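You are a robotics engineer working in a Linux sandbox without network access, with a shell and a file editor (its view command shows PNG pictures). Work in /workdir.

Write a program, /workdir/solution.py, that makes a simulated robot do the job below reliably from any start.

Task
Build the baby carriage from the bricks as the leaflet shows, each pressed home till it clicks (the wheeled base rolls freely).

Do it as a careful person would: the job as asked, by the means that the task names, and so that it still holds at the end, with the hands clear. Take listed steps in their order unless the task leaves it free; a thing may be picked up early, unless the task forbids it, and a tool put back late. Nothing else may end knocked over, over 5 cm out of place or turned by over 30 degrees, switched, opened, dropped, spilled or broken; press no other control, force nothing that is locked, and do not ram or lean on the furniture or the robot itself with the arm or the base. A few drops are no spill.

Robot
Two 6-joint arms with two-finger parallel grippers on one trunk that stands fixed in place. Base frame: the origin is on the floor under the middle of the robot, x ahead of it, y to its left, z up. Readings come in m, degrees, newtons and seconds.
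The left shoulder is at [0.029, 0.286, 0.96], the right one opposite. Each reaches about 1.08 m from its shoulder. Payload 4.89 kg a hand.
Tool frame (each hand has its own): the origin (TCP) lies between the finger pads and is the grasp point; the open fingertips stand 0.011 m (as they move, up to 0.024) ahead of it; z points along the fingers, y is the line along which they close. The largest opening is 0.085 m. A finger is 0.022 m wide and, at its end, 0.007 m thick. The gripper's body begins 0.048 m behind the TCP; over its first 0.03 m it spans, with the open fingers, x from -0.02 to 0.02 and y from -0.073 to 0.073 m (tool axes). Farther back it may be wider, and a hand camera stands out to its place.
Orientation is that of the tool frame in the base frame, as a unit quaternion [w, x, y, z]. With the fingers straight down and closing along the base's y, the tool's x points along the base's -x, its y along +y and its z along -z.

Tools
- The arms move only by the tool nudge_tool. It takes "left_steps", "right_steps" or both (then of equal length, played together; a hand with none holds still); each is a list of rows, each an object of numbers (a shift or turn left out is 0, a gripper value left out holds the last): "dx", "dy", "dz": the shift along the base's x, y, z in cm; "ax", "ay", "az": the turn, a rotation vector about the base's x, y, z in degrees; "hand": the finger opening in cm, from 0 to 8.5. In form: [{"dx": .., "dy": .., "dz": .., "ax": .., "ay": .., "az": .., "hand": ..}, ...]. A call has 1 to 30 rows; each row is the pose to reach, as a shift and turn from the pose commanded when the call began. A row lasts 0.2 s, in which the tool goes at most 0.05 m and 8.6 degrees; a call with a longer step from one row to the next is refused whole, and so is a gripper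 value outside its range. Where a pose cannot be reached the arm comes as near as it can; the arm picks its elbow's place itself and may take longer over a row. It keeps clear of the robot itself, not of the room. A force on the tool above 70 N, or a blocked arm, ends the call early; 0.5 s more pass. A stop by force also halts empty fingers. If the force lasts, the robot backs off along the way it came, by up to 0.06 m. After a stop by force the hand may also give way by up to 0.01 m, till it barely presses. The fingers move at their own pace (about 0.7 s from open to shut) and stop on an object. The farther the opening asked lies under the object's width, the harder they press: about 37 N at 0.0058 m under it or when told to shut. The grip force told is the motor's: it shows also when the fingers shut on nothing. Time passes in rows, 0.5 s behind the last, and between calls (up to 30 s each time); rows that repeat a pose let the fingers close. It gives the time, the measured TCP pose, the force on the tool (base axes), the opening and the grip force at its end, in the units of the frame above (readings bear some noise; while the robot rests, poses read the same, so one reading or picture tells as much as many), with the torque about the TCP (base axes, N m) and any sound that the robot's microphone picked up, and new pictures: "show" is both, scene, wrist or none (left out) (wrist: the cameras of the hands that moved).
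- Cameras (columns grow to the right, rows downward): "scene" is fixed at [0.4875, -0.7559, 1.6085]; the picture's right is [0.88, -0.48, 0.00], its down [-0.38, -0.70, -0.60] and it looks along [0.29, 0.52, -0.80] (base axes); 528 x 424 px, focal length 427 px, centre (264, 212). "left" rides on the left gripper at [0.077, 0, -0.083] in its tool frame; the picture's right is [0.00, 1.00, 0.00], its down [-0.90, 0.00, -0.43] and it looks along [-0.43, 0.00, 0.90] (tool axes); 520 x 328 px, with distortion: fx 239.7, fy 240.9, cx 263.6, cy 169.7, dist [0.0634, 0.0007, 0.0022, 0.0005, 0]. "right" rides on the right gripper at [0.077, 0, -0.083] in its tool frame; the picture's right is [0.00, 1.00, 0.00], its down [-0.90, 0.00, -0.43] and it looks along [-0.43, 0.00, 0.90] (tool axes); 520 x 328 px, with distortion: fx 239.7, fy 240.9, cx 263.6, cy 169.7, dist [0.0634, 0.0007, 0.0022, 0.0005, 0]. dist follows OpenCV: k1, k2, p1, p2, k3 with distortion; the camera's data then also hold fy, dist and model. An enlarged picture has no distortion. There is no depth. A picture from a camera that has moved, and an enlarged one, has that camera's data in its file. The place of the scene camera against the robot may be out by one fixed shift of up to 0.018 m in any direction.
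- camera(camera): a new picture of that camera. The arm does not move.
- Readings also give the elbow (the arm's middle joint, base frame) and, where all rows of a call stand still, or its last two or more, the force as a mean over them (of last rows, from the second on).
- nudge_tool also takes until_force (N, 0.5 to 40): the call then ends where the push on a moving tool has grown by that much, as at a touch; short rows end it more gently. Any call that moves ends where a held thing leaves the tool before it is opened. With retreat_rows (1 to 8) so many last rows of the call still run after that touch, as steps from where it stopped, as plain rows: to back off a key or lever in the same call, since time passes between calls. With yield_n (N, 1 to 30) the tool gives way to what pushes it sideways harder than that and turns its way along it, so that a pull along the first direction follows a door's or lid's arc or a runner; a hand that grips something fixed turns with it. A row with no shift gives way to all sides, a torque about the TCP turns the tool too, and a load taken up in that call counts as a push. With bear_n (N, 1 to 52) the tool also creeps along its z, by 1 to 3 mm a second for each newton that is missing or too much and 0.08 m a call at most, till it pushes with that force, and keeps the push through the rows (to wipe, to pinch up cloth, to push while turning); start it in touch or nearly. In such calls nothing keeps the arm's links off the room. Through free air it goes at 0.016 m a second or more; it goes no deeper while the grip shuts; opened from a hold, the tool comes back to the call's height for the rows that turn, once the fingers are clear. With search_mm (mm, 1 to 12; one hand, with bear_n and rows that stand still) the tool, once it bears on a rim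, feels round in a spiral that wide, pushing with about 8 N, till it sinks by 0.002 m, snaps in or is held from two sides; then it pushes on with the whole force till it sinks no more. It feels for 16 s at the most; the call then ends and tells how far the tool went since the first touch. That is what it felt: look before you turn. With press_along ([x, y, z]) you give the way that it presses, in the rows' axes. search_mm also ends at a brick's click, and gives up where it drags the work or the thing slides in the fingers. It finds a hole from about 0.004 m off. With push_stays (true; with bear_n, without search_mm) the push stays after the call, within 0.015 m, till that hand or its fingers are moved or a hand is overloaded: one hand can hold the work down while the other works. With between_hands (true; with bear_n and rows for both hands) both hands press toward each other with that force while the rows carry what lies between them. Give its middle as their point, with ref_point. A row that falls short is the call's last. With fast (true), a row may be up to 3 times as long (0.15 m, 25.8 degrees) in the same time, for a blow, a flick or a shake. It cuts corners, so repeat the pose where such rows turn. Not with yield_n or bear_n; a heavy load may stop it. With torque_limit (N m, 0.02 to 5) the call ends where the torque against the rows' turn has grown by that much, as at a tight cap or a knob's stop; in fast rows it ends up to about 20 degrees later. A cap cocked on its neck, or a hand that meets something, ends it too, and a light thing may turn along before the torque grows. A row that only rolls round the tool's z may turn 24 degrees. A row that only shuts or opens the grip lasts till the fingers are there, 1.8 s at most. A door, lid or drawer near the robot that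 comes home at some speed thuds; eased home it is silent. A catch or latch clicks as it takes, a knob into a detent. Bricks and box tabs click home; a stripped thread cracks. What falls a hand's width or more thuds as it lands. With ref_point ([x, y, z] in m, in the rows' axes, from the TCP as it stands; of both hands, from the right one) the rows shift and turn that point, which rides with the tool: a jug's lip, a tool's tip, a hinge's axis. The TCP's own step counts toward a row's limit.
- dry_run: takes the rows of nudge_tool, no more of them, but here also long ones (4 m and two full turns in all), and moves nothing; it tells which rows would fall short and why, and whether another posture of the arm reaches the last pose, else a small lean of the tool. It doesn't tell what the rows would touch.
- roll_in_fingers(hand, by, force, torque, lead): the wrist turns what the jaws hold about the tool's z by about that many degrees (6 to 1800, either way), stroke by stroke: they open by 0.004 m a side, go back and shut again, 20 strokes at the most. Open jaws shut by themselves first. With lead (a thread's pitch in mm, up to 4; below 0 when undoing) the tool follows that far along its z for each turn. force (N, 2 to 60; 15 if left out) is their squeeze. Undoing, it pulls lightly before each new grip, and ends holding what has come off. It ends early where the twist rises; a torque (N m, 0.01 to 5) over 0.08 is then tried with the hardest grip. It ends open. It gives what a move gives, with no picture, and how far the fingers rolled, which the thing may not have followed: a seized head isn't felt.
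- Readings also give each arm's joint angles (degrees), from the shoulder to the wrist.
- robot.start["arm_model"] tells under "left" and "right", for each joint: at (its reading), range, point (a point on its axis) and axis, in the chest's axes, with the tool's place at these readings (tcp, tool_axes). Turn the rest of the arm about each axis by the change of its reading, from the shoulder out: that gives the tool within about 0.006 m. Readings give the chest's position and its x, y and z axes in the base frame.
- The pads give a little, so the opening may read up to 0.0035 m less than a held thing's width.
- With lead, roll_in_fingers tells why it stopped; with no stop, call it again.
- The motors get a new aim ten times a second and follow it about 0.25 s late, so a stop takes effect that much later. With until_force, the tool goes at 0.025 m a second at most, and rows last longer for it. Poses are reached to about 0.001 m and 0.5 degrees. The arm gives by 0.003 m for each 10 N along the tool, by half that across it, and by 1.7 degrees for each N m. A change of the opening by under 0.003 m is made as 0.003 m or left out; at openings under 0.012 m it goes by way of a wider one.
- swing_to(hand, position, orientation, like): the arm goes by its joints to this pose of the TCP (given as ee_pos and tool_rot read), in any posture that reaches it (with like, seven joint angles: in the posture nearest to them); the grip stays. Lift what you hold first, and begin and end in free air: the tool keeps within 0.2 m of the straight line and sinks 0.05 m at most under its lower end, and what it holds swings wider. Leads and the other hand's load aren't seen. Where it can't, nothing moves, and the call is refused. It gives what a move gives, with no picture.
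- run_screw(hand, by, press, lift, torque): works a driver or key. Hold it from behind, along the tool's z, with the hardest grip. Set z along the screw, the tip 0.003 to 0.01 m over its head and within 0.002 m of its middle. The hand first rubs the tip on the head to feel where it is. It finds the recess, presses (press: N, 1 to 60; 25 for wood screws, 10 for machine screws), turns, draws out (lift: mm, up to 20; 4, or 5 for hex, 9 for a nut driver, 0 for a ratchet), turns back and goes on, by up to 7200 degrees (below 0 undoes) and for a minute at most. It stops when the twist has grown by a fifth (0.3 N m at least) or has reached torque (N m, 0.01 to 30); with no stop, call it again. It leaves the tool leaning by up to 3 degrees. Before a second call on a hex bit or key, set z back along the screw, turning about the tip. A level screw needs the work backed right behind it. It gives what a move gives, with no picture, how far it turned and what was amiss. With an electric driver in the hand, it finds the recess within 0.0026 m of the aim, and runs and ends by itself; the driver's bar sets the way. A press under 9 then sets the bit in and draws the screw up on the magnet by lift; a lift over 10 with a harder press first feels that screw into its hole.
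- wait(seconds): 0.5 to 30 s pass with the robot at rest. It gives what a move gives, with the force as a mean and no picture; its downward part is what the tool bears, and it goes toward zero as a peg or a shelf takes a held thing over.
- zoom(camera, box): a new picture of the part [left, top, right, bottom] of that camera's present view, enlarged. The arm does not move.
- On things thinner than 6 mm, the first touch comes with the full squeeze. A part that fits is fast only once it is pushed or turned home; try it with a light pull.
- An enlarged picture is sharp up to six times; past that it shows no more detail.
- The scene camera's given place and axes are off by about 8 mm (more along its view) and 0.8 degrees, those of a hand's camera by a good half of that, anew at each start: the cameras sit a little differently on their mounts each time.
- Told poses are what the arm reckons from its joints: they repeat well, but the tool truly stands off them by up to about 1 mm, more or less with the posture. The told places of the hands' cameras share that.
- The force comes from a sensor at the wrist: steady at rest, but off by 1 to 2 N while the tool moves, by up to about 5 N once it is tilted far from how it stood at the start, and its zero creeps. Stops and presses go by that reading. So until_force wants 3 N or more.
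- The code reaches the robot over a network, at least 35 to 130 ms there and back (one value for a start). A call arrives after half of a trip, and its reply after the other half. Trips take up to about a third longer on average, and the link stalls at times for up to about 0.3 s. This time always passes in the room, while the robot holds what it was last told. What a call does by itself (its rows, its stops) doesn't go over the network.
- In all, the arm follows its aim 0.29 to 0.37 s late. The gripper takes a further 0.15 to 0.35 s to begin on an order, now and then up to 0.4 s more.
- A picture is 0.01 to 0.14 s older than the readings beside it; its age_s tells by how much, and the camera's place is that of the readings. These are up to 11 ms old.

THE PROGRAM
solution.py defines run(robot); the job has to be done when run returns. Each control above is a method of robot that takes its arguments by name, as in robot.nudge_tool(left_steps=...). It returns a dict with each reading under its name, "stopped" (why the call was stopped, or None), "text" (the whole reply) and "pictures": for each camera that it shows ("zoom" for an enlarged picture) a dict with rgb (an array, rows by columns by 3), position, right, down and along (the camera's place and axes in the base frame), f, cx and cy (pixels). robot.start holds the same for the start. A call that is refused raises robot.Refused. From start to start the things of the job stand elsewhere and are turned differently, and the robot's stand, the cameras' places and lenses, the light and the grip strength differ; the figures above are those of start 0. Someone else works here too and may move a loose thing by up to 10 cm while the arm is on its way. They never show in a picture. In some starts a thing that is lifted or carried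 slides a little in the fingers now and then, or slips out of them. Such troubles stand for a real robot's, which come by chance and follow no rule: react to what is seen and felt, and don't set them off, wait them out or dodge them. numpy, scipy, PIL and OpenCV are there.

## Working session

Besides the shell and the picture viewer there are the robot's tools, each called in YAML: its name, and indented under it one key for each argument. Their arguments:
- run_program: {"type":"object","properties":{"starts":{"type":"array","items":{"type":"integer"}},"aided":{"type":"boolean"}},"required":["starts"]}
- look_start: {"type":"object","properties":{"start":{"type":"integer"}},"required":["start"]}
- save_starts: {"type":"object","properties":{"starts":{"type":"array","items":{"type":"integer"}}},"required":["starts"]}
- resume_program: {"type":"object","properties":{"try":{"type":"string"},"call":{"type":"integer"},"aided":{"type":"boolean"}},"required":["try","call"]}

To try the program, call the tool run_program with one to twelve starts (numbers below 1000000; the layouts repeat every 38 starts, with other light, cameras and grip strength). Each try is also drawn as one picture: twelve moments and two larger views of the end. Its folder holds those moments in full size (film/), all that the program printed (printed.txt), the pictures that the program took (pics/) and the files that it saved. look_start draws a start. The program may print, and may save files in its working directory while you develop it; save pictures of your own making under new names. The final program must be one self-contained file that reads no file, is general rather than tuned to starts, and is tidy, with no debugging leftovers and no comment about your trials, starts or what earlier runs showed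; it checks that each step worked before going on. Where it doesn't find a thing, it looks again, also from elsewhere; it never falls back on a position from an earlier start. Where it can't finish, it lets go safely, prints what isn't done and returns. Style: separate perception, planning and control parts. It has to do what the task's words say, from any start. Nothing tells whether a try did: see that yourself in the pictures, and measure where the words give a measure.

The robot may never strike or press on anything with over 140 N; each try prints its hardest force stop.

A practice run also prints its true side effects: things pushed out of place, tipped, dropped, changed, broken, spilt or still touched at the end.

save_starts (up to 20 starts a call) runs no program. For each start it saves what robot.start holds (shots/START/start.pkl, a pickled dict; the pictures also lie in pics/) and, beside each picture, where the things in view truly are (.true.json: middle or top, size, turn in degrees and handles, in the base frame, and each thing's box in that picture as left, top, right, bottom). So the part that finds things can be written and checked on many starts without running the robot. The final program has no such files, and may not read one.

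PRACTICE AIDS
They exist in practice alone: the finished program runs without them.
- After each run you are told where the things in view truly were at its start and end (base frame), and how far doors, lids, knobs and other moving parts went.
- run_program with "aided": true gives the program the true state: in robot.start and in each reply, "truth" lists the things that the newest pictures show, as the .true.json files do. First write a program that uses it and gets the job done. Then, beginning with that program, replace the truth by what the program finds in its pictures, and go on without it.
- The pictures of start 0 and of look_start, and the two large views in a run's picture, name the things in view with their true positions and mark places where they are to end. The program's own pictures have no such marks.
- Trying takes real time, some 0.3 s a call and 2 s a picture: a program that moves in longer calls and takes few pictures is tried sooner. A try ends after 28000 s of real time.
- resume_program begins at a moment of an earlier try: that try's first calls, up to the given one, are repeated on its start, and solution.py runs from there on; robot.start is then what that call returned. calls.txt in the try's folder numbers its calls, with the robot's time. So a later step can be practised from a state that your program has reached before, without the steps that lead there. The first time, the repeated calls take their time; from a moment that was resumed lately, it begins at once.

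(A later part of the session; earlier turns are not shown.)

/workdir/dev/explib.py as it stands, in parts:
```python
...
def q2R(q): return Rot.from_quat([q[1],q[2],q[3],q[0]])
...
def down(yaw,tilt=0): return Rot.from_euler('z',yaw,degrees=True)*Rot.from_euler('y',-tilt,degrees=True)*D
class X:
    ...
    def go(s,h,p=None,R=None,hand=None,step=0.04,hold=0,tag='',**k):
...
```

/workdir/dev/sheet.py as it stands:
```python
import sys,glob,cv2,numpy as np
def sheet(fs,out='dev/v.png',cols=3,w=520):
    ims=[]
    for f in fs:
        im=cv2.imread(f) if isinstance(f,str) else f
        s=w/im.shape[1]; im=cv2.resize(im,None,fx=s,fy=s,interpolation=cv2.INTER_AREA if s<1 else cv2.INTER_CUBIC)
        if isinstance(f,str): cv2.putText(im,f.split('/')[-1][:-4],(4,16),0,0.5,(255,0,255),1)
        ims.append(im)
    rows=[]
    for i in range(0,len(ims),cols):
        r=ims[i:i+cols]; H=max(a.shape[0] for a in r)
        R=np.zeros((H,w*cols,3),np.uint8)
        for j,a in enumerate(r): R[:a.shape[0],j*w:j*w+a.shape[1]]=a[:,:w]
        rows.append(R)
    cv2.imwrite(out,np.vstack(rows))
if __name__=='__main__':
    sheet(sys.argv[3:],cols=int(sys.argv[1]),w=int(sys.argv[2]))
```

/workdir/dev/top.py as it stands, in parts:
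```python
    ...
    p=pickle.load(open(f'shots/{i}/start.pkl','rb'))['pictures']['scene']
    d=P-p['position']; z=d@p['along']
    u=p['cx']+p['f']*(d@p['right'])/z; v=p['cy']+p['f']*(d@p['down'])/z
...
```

View /workdir/dev/v.png

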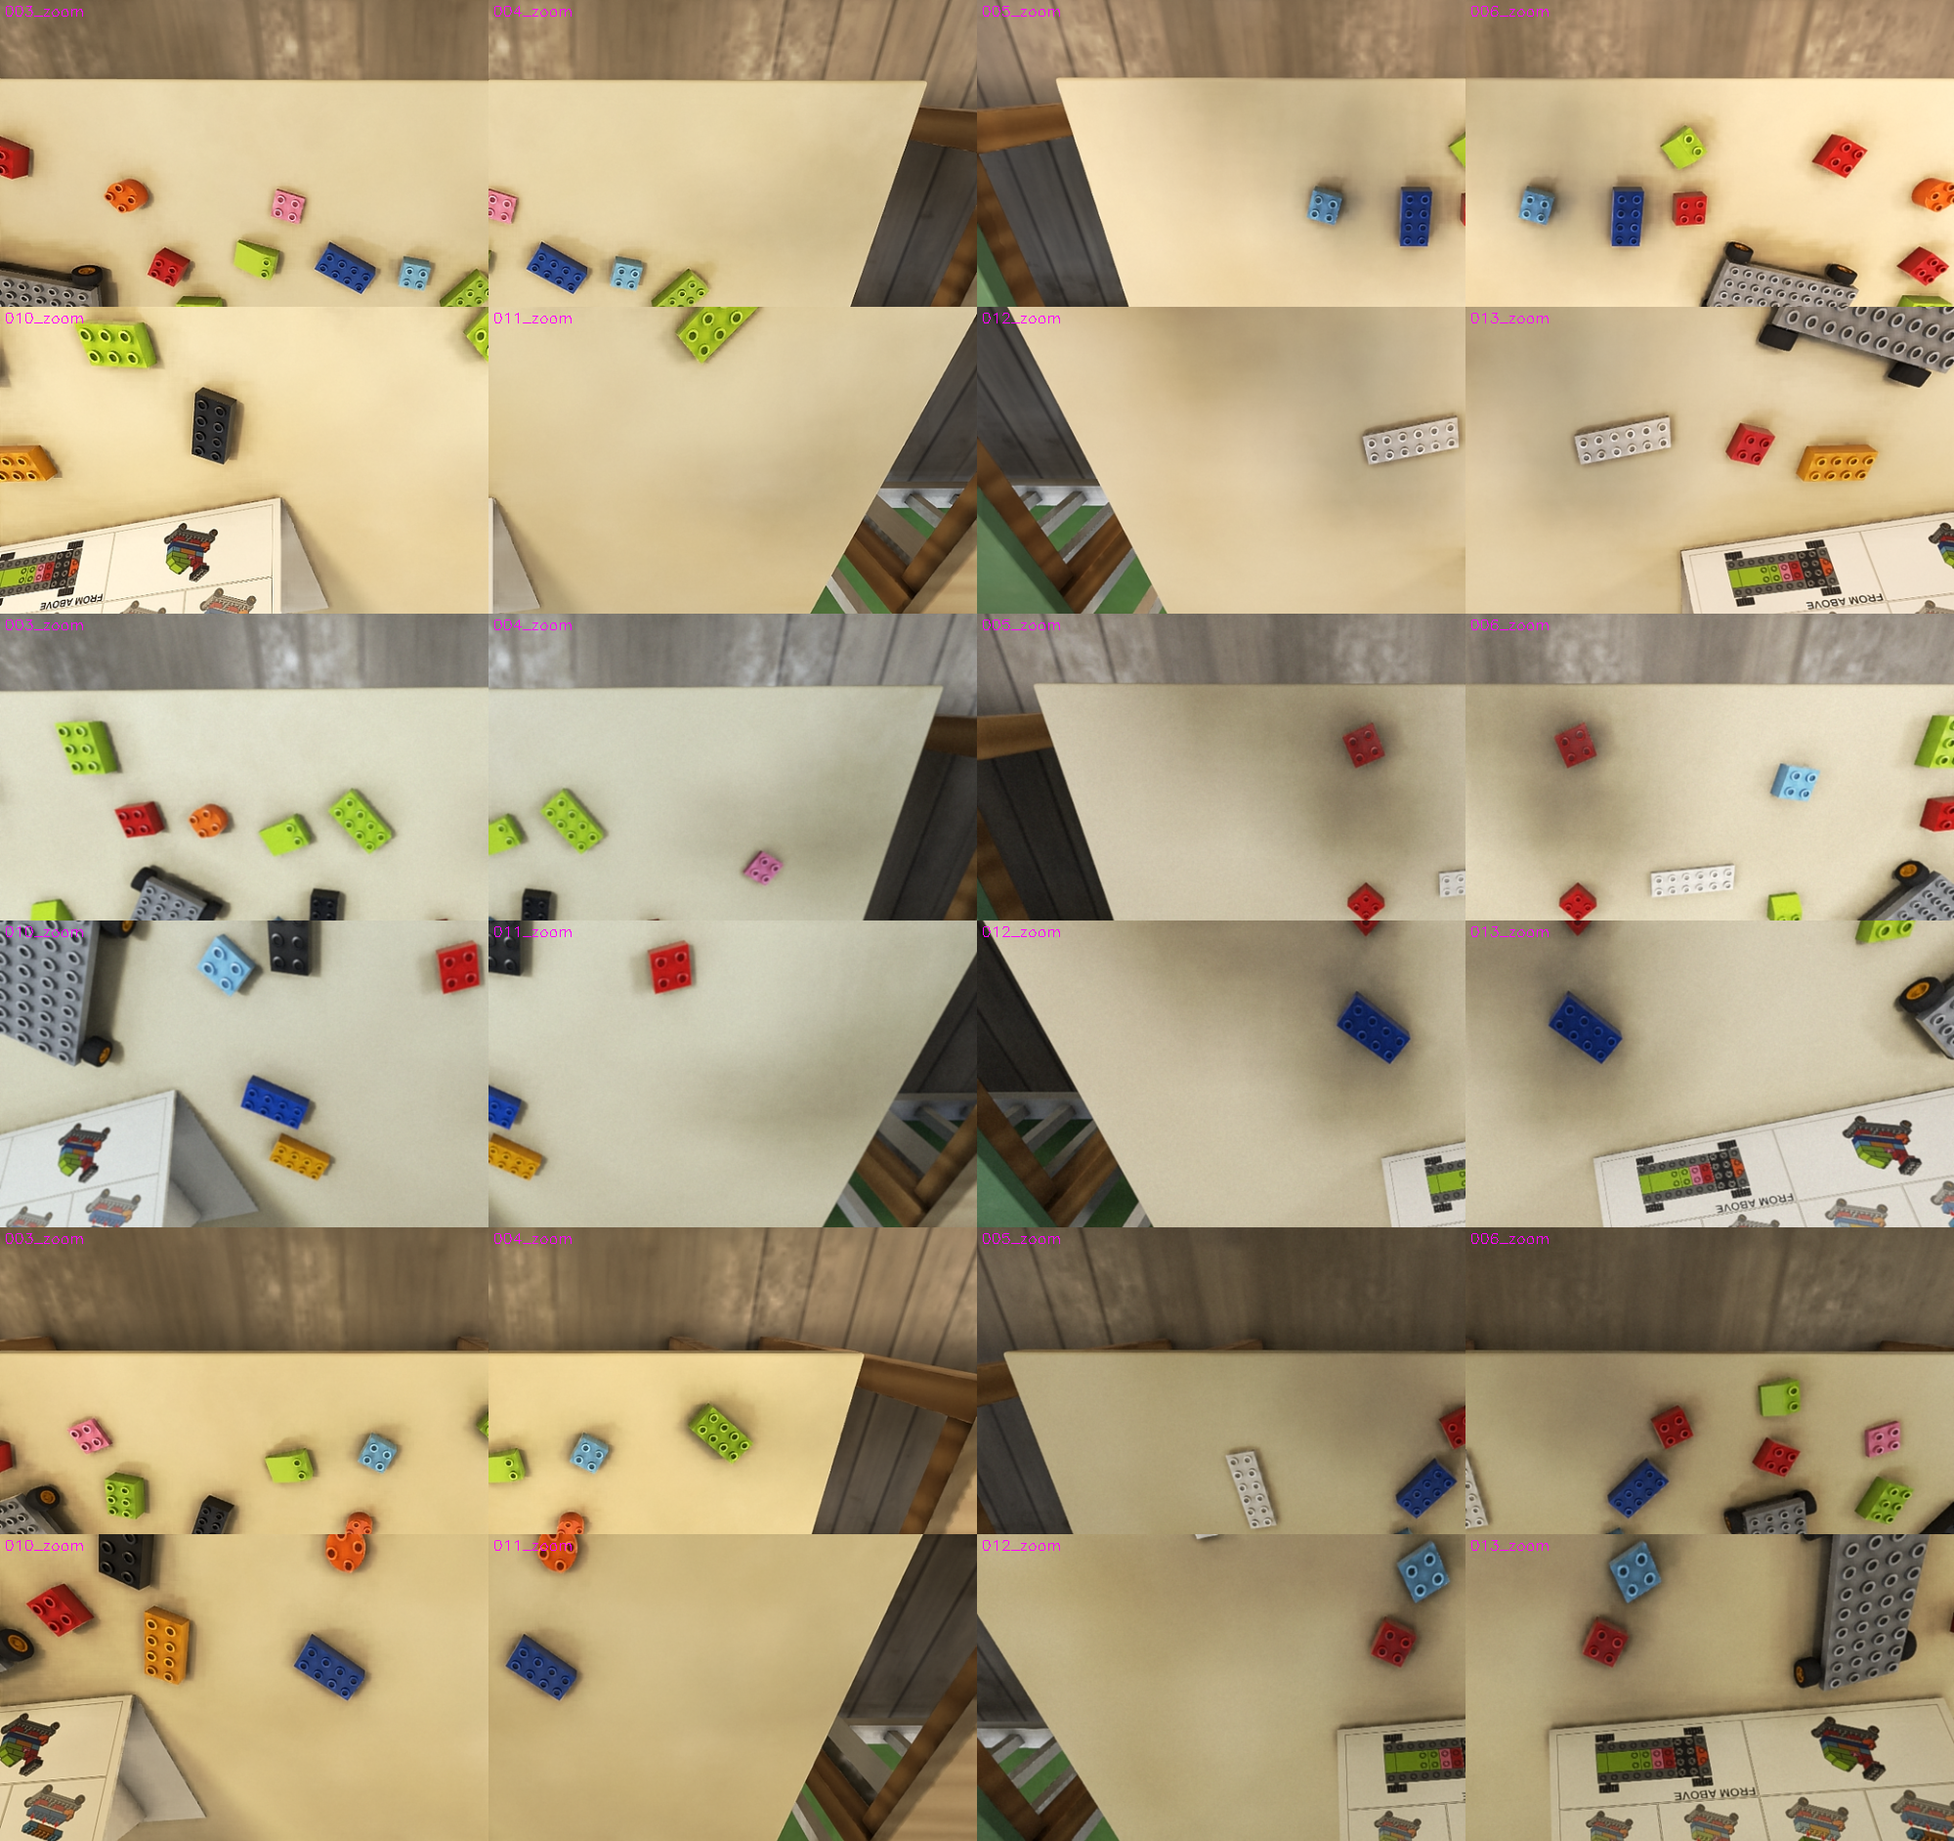

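```bash
cd /workdir; cat > dev/v1.py <<'E'
import pickle,sys,cv2; sys.path.insert(0,'dev')
from sheet import sheet
ims=[]
for s in (2,35):
    d=pickle.load(open(f'runs/011_start{s}/data.pkl','rb'))
    seen=set()
    for e in d['data']:
        if e['tag'] not in ('survey','leaflet') and e['tag'] not in seen:
            seen.add(e['tag']); ims.append(e['pic']['rgb'][...,::-1].copy())
    print(len(d['truth']),[ (t['name'],t['size']) for t in d['truth'] if 'slop' in t['name']])
sheet(ims[:25],cols=5,w=400)
ims=[]
for s in (2,8,10,13,14,35):
    d=pickle.load(open(f'runs/011_start{s}/data.pkl','rb'))
    ims+=[e['pic']['rgb'][::-1,::-1,::-1].copy() for e in d['data'] if e['tag']=='leaflet']
sheet(ims,out='dev/v2.png',cols=3,w=600)
E
python3 dev/v1.py
```

```text
16 [('light green two-by-two sloped brick', [0.032, 0.032, 0.023])]
16 [('light green two-by-two sloped brick', [0.032, 0.032, 0.023])]
```

View /workdir/dev/v.png

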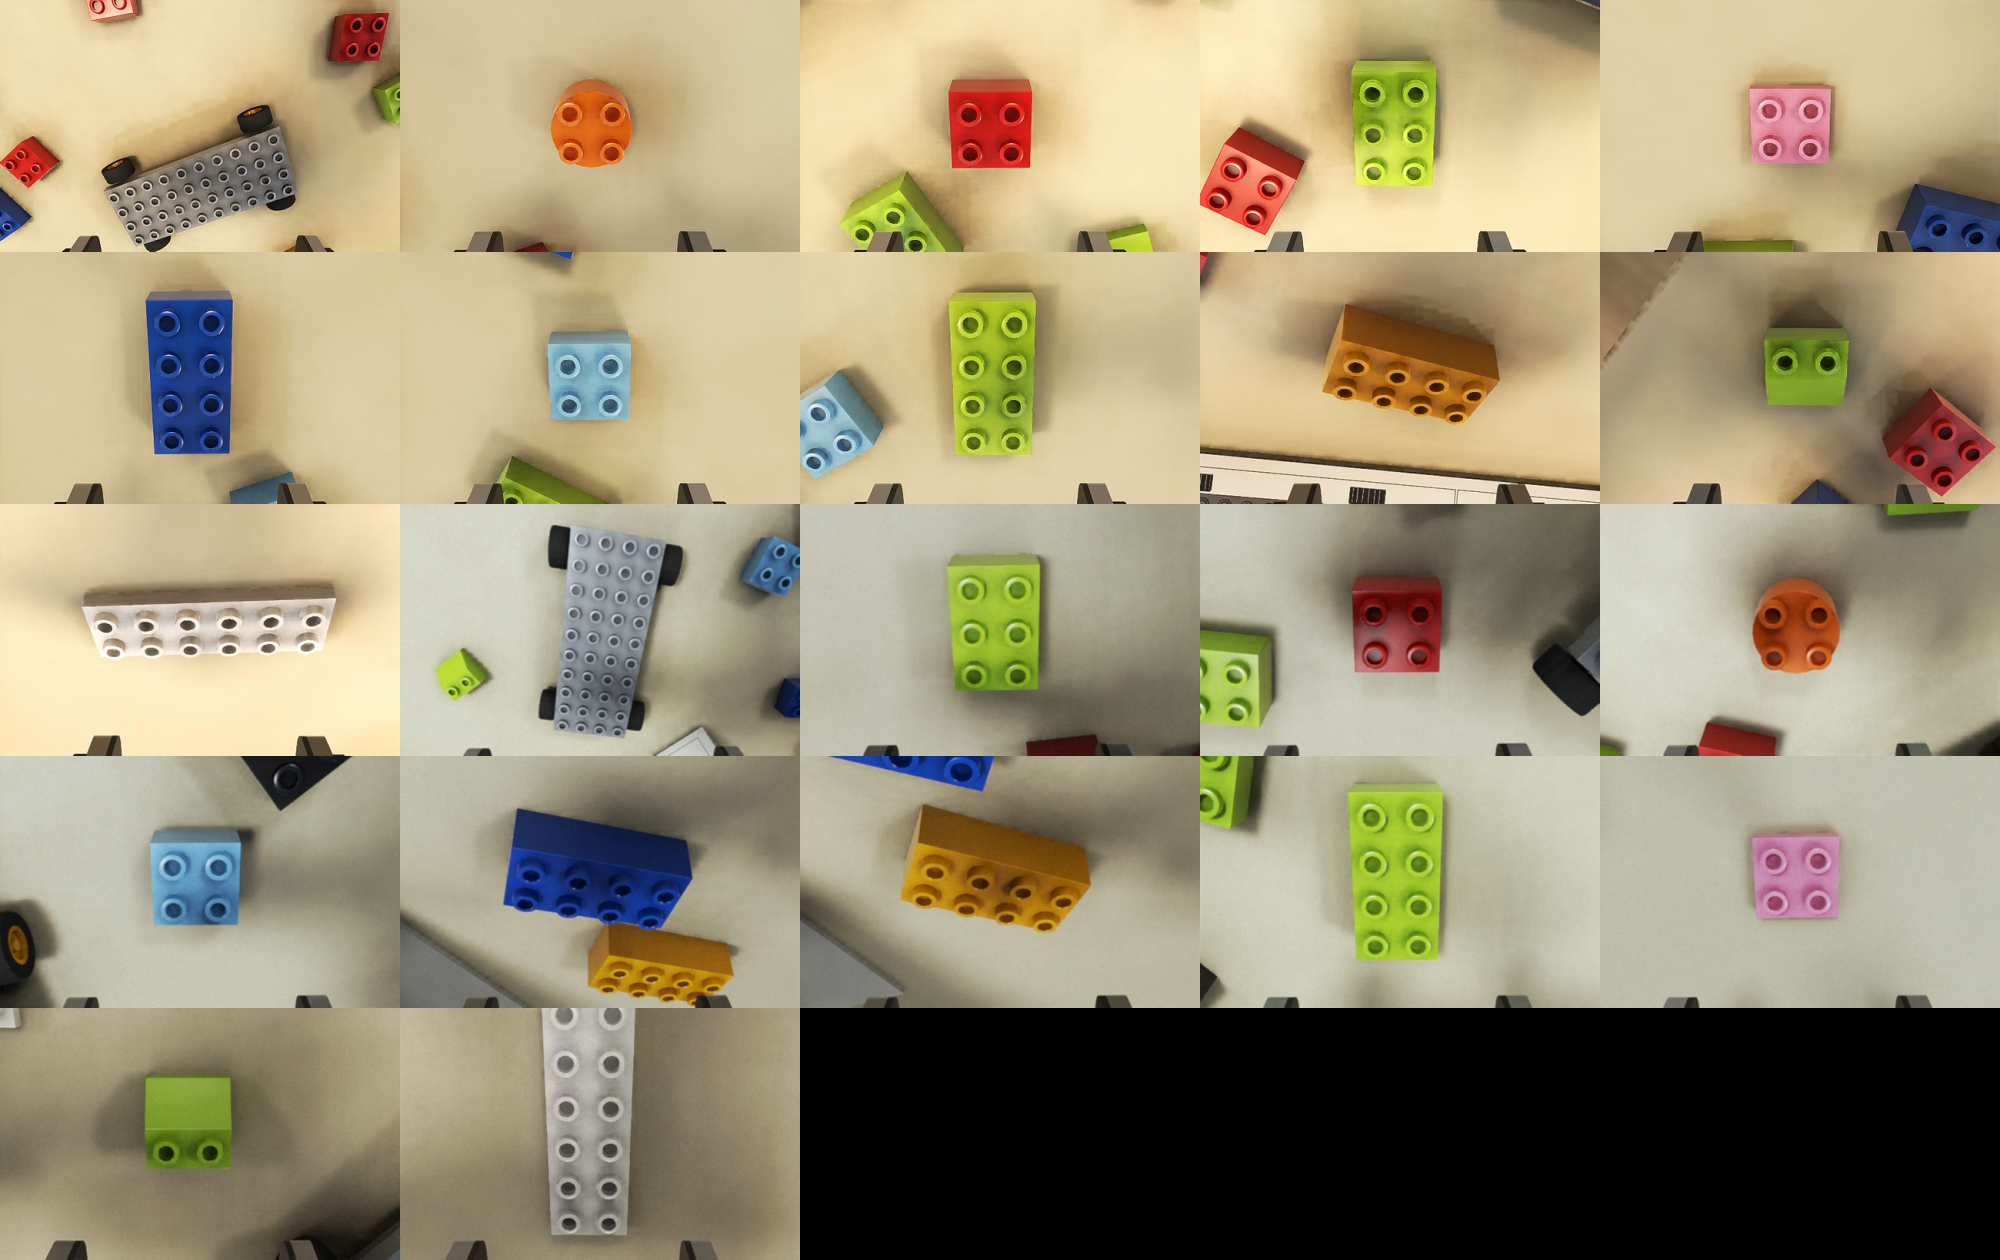

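View /workdir/dev/v2.png

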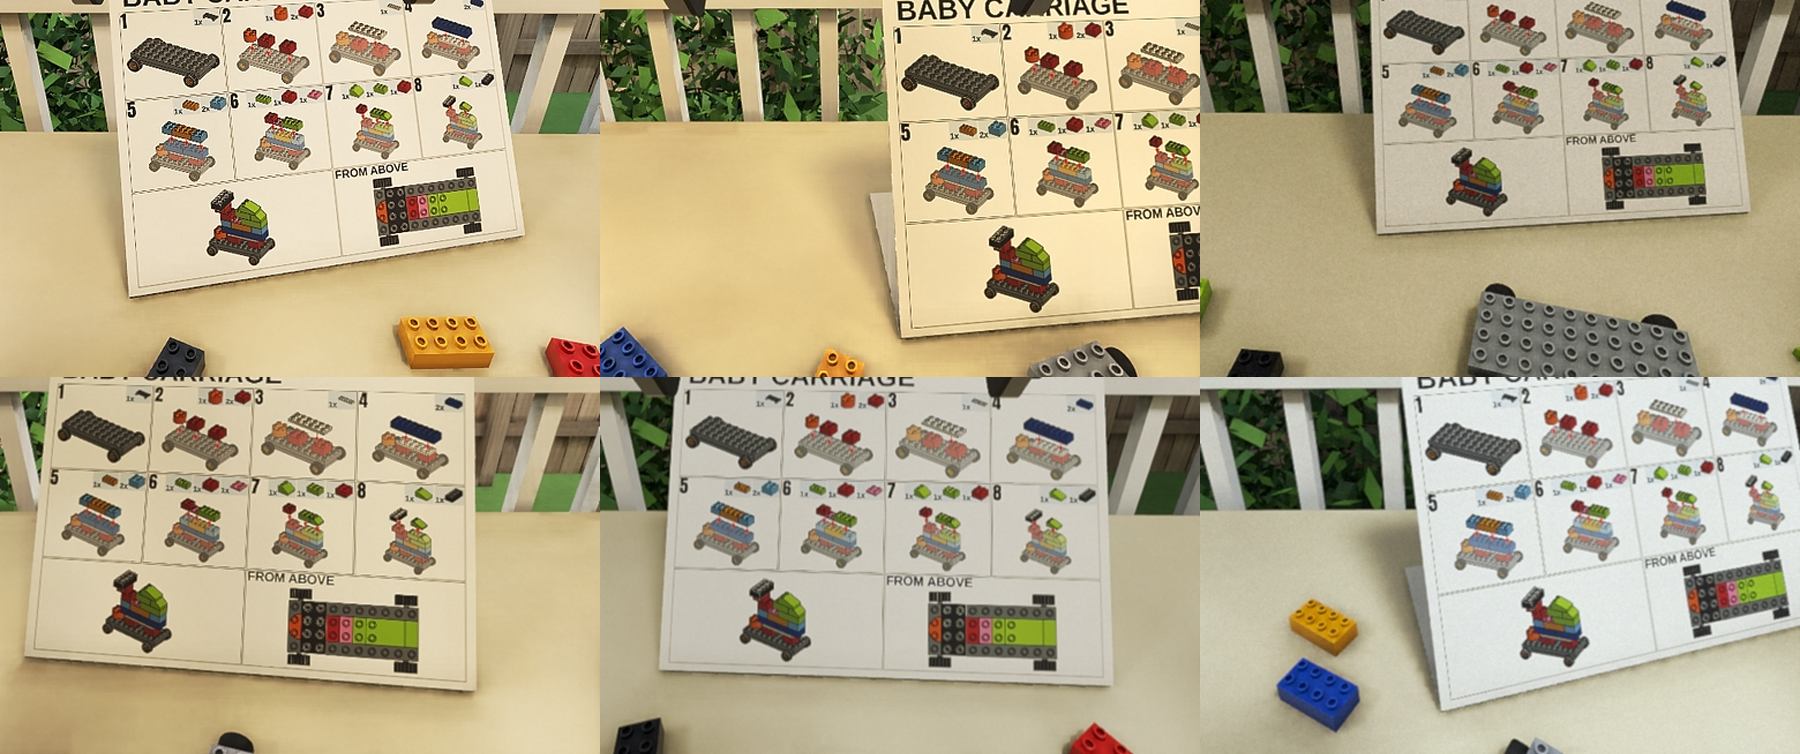

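```bash
cd /workdir; cat > dev/e6.py <<'E'
def run(robot):
    x=X(robot); data=[]
    def zoom(h,box,tag):
        r=robot.zoom(camera=h,box=[int(b) for b in box])
        data.append(dict(tag=tag,hand=h,pic=r['pictures']['zoom'],pos=x.last[h+'_ee_pos'],rot=x.last[h+'_tool_rot'],width=x.last[h+'_gripper_width'],joints=x.last[h+'_joint angles'],other={k:x.last['right_'+k] for k in ('ee_pos','tool_rot','gripper_width')}))
    # left camera looks sideways at the right hand
    x.go('right',[0.70,-0.22,0.93],down(90),hand=4.2,hold=2)
    x.go('left',[0.70,0.10,1.00],down(-90,64.5),hand=8.5,hold=2)
    zoom('left',[110,40,410,230],'side')
    x.go('right',hand=8.5,hold=3); zoom('left',[110,40,410,230],'side')
    x.go('right',None,down(0),hand=4.2,hold=3); zoom('left',[110,40,410,230],'side'); zoom('left',[0,0,520,328],'side')
    x.go('left',[0.6,0.45,1.05],down(0))
    def look(h,C,yaw,tilt,tag,dist=0.17,box=(190,95,338,188)):
        R=down(yaw,tilt)
        p=np.array(C)-R.apply([-0.33,0,0.944])*dist-R.apply([0.077,0,-0.083])
        x.go(h,p,R,hand=8.5,hold=1); zoom(h,box,tag)
    for yaw,tilt in ((0,0),(-65,30),(25,30),(115,30)):
        look('right',[0.678,-0.468,0.752],yaw,tilt,'slope2',0.19)
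    x.go('right',[0.7,-0.3,0.95],down(0))
    for yaw,tilt in ((0,40),(87,40),(87,0),(45,30)):
        look('right',[0.714,-0.092,0.76],yaw,tilt,'base',0.22,(110,40,410,230))
    pickle.dump(dict(data=data),open('data.pkl','wb'))
E
cat dev/explib.py dev/e6.py > solution.py
```

```text
(no output)
```

run_program:
  starts: [37]

```text
start 37: the program ran to its end; ended at 42 s after 26 calls; force stops 0; side effects: none; picture: runs/012_start37/film.png
truly, at the start (base frame, m): grey wheeled base middle [0.714, -0.092, 0.758], turned -3.0 degrees; red two-by-two brick middle [0.622, -0.368, 0.752], turned -27.0 degrees; red two-by-two brick middle [0.764, 0.12, 0.752], turned 52.0 degrees; orange round brick middle [0.748, 0.299, 0.752], turned 175.0 degrees; white two-by-six building plate middle [0.923, -0.199, 0.745], turned -115.0 degrees; blue two-by-four brick middle [0.842, 0.113, 0.752], turned -125.0 degrees; blue two-by-four brick middle [0.676, -0.197, 0.752], turned 158.0 degrees; light blue two-by-two brick middle [0.745, 0.385, 0.752], turned -2.0 degrees; yellow two-by-four brick middle [0.648, 0.273, 0.752], turned -122.0 degrees; light blue two-by-two brick middle [0.744, -0.275, 0.752], turned -104.0 degrees; pink two-by-two building plate middle [0.765, 0.189, 0.745], turned -170.0 degrees; red two-by-two brick middle [0.879, 0.235, 0.752], turned -8.0 degrees; light green two-by-four brick middle [0.932, 0.006, 0.752], turned -38.0 degrees; red two-by-two brick middle [0.856, -0.3, 0.752], turned 70.0 degrees; light green two-by-three brick middle [0.777, 0.467, 0.752], turned -143.0 degrees; light green two-by-two sloped brick middle [0.678, -0.468, 0.752], turned -155.0 degrees
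truly, at the end (base frame, m): grey wheeled base middle [0.714, -0.092, 0.758], turned -3.0 degrees; red two-by-two brick middle [0.764, 0.12, 0.752], turned 52.0 degrees; orange round brick middle [0.748, 0.299, 0.752], turned 175.0 degrees; white two-by-six building plate middle [0.923, -0.199, 0.745], turned -115.0 degrees; blue two-by-four brick middle [0.842, 0.113, 0.752], turned -125.0 degrees; blue two-by-four brick middle [0.676, -0.197, 0.752], turned 158.0 degrees; light blue two-by-two brick middle [0.745, 0.385, 0.752], turned -2.0 degrees; yellow two-by-four brick middle [0.648, 0.273, 0.752], turned -122.0 degrees; light blue two-by-two brick middle [0.744, -0.275, 0.752], turned -104.0 degrees; pink two-by-two building plate middle [0.765, 0.189, 0.745], turned -170.0 degrees; red two-by-two brick middle [0.879, 0.235, 0.752], turned -8.0 degrees; light green two-by-four brick middle [0.932, 0.006, 0.752], turned -38.0 degrees; red two-by-two brick middle [0.856, -0.3, 0.752], turned 70.0 degrees; light green two-by-three brick middle [0.777, 0.467, 0.752], turned -143.0 degrees; black two-by-four brick middle [0.949, 0.108, 0.752], turned -130.0 degrees; light green two-by-three sloped brick middle [0.634, 0.107, 0.752], turned 33.0 degrees
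```

```bash
cd /workdir; cat > dev/v3.py <<'E'
import pickle,sys,cv2,numpy as np; sys.path.insert(0,'dev')
from sheet import sheet
from explib import q2R
d=pickle.load(open('runs/012_start37/data.pkl','rb'))['data']
ims=[]
for k,e in enumerate(d[:3]):
    p=e['pic']; o=e['other']; R=q2R(o['tool_rot'])
    a,z=np.meshgrid(np.arange(-.13,.13,.0004),np.arange(-.2,.04,.0004))
    L=np.stack([a*0,a,z],-1) if k<2 else np.stack([a,a*0,z],-1)
    P=R.apply(L.reshape(-1,3)).reshape(L.shape)+o['ee_pos']-p['position']; Z=P@p['along']
    im=cv2.remap(p['rgb'][...,::-1].copy(),(p['cx']+p['f']*(P@p['right'])/Z).astype('f'),(p['cy']+p['f']*(P@p['down'])/Z).astype('f'),1)
    im=(255*(im/255)**0.6).astype('u1')
    for t in range(-120,130,20):
        cv2.line(im,(int((t+130)*2.5),0),(int((t+130)*2.5),600),(0,200,0),1); cv2.putText(im,str(t),(int((t+130)*2.5),595),0,.4,(0,0,255))
    for t in range(-200,40,20):
        cv2.line(im,(0,int((t+200)*2.5)),(650,int((t+200)*2.5)),(0,200,0),1); cv2.putText(im,str(t),(0,int((t+200)*2.5)),0,.4,(0,0,255))
    ims.append(im)
sheet(ims+[e['pic']['rgb'][::-1,::-1,::-1].copy() for e in d[3:]],cols=3,w=640)
E
python3 dev/v3.py
```

```text
(no output)
```

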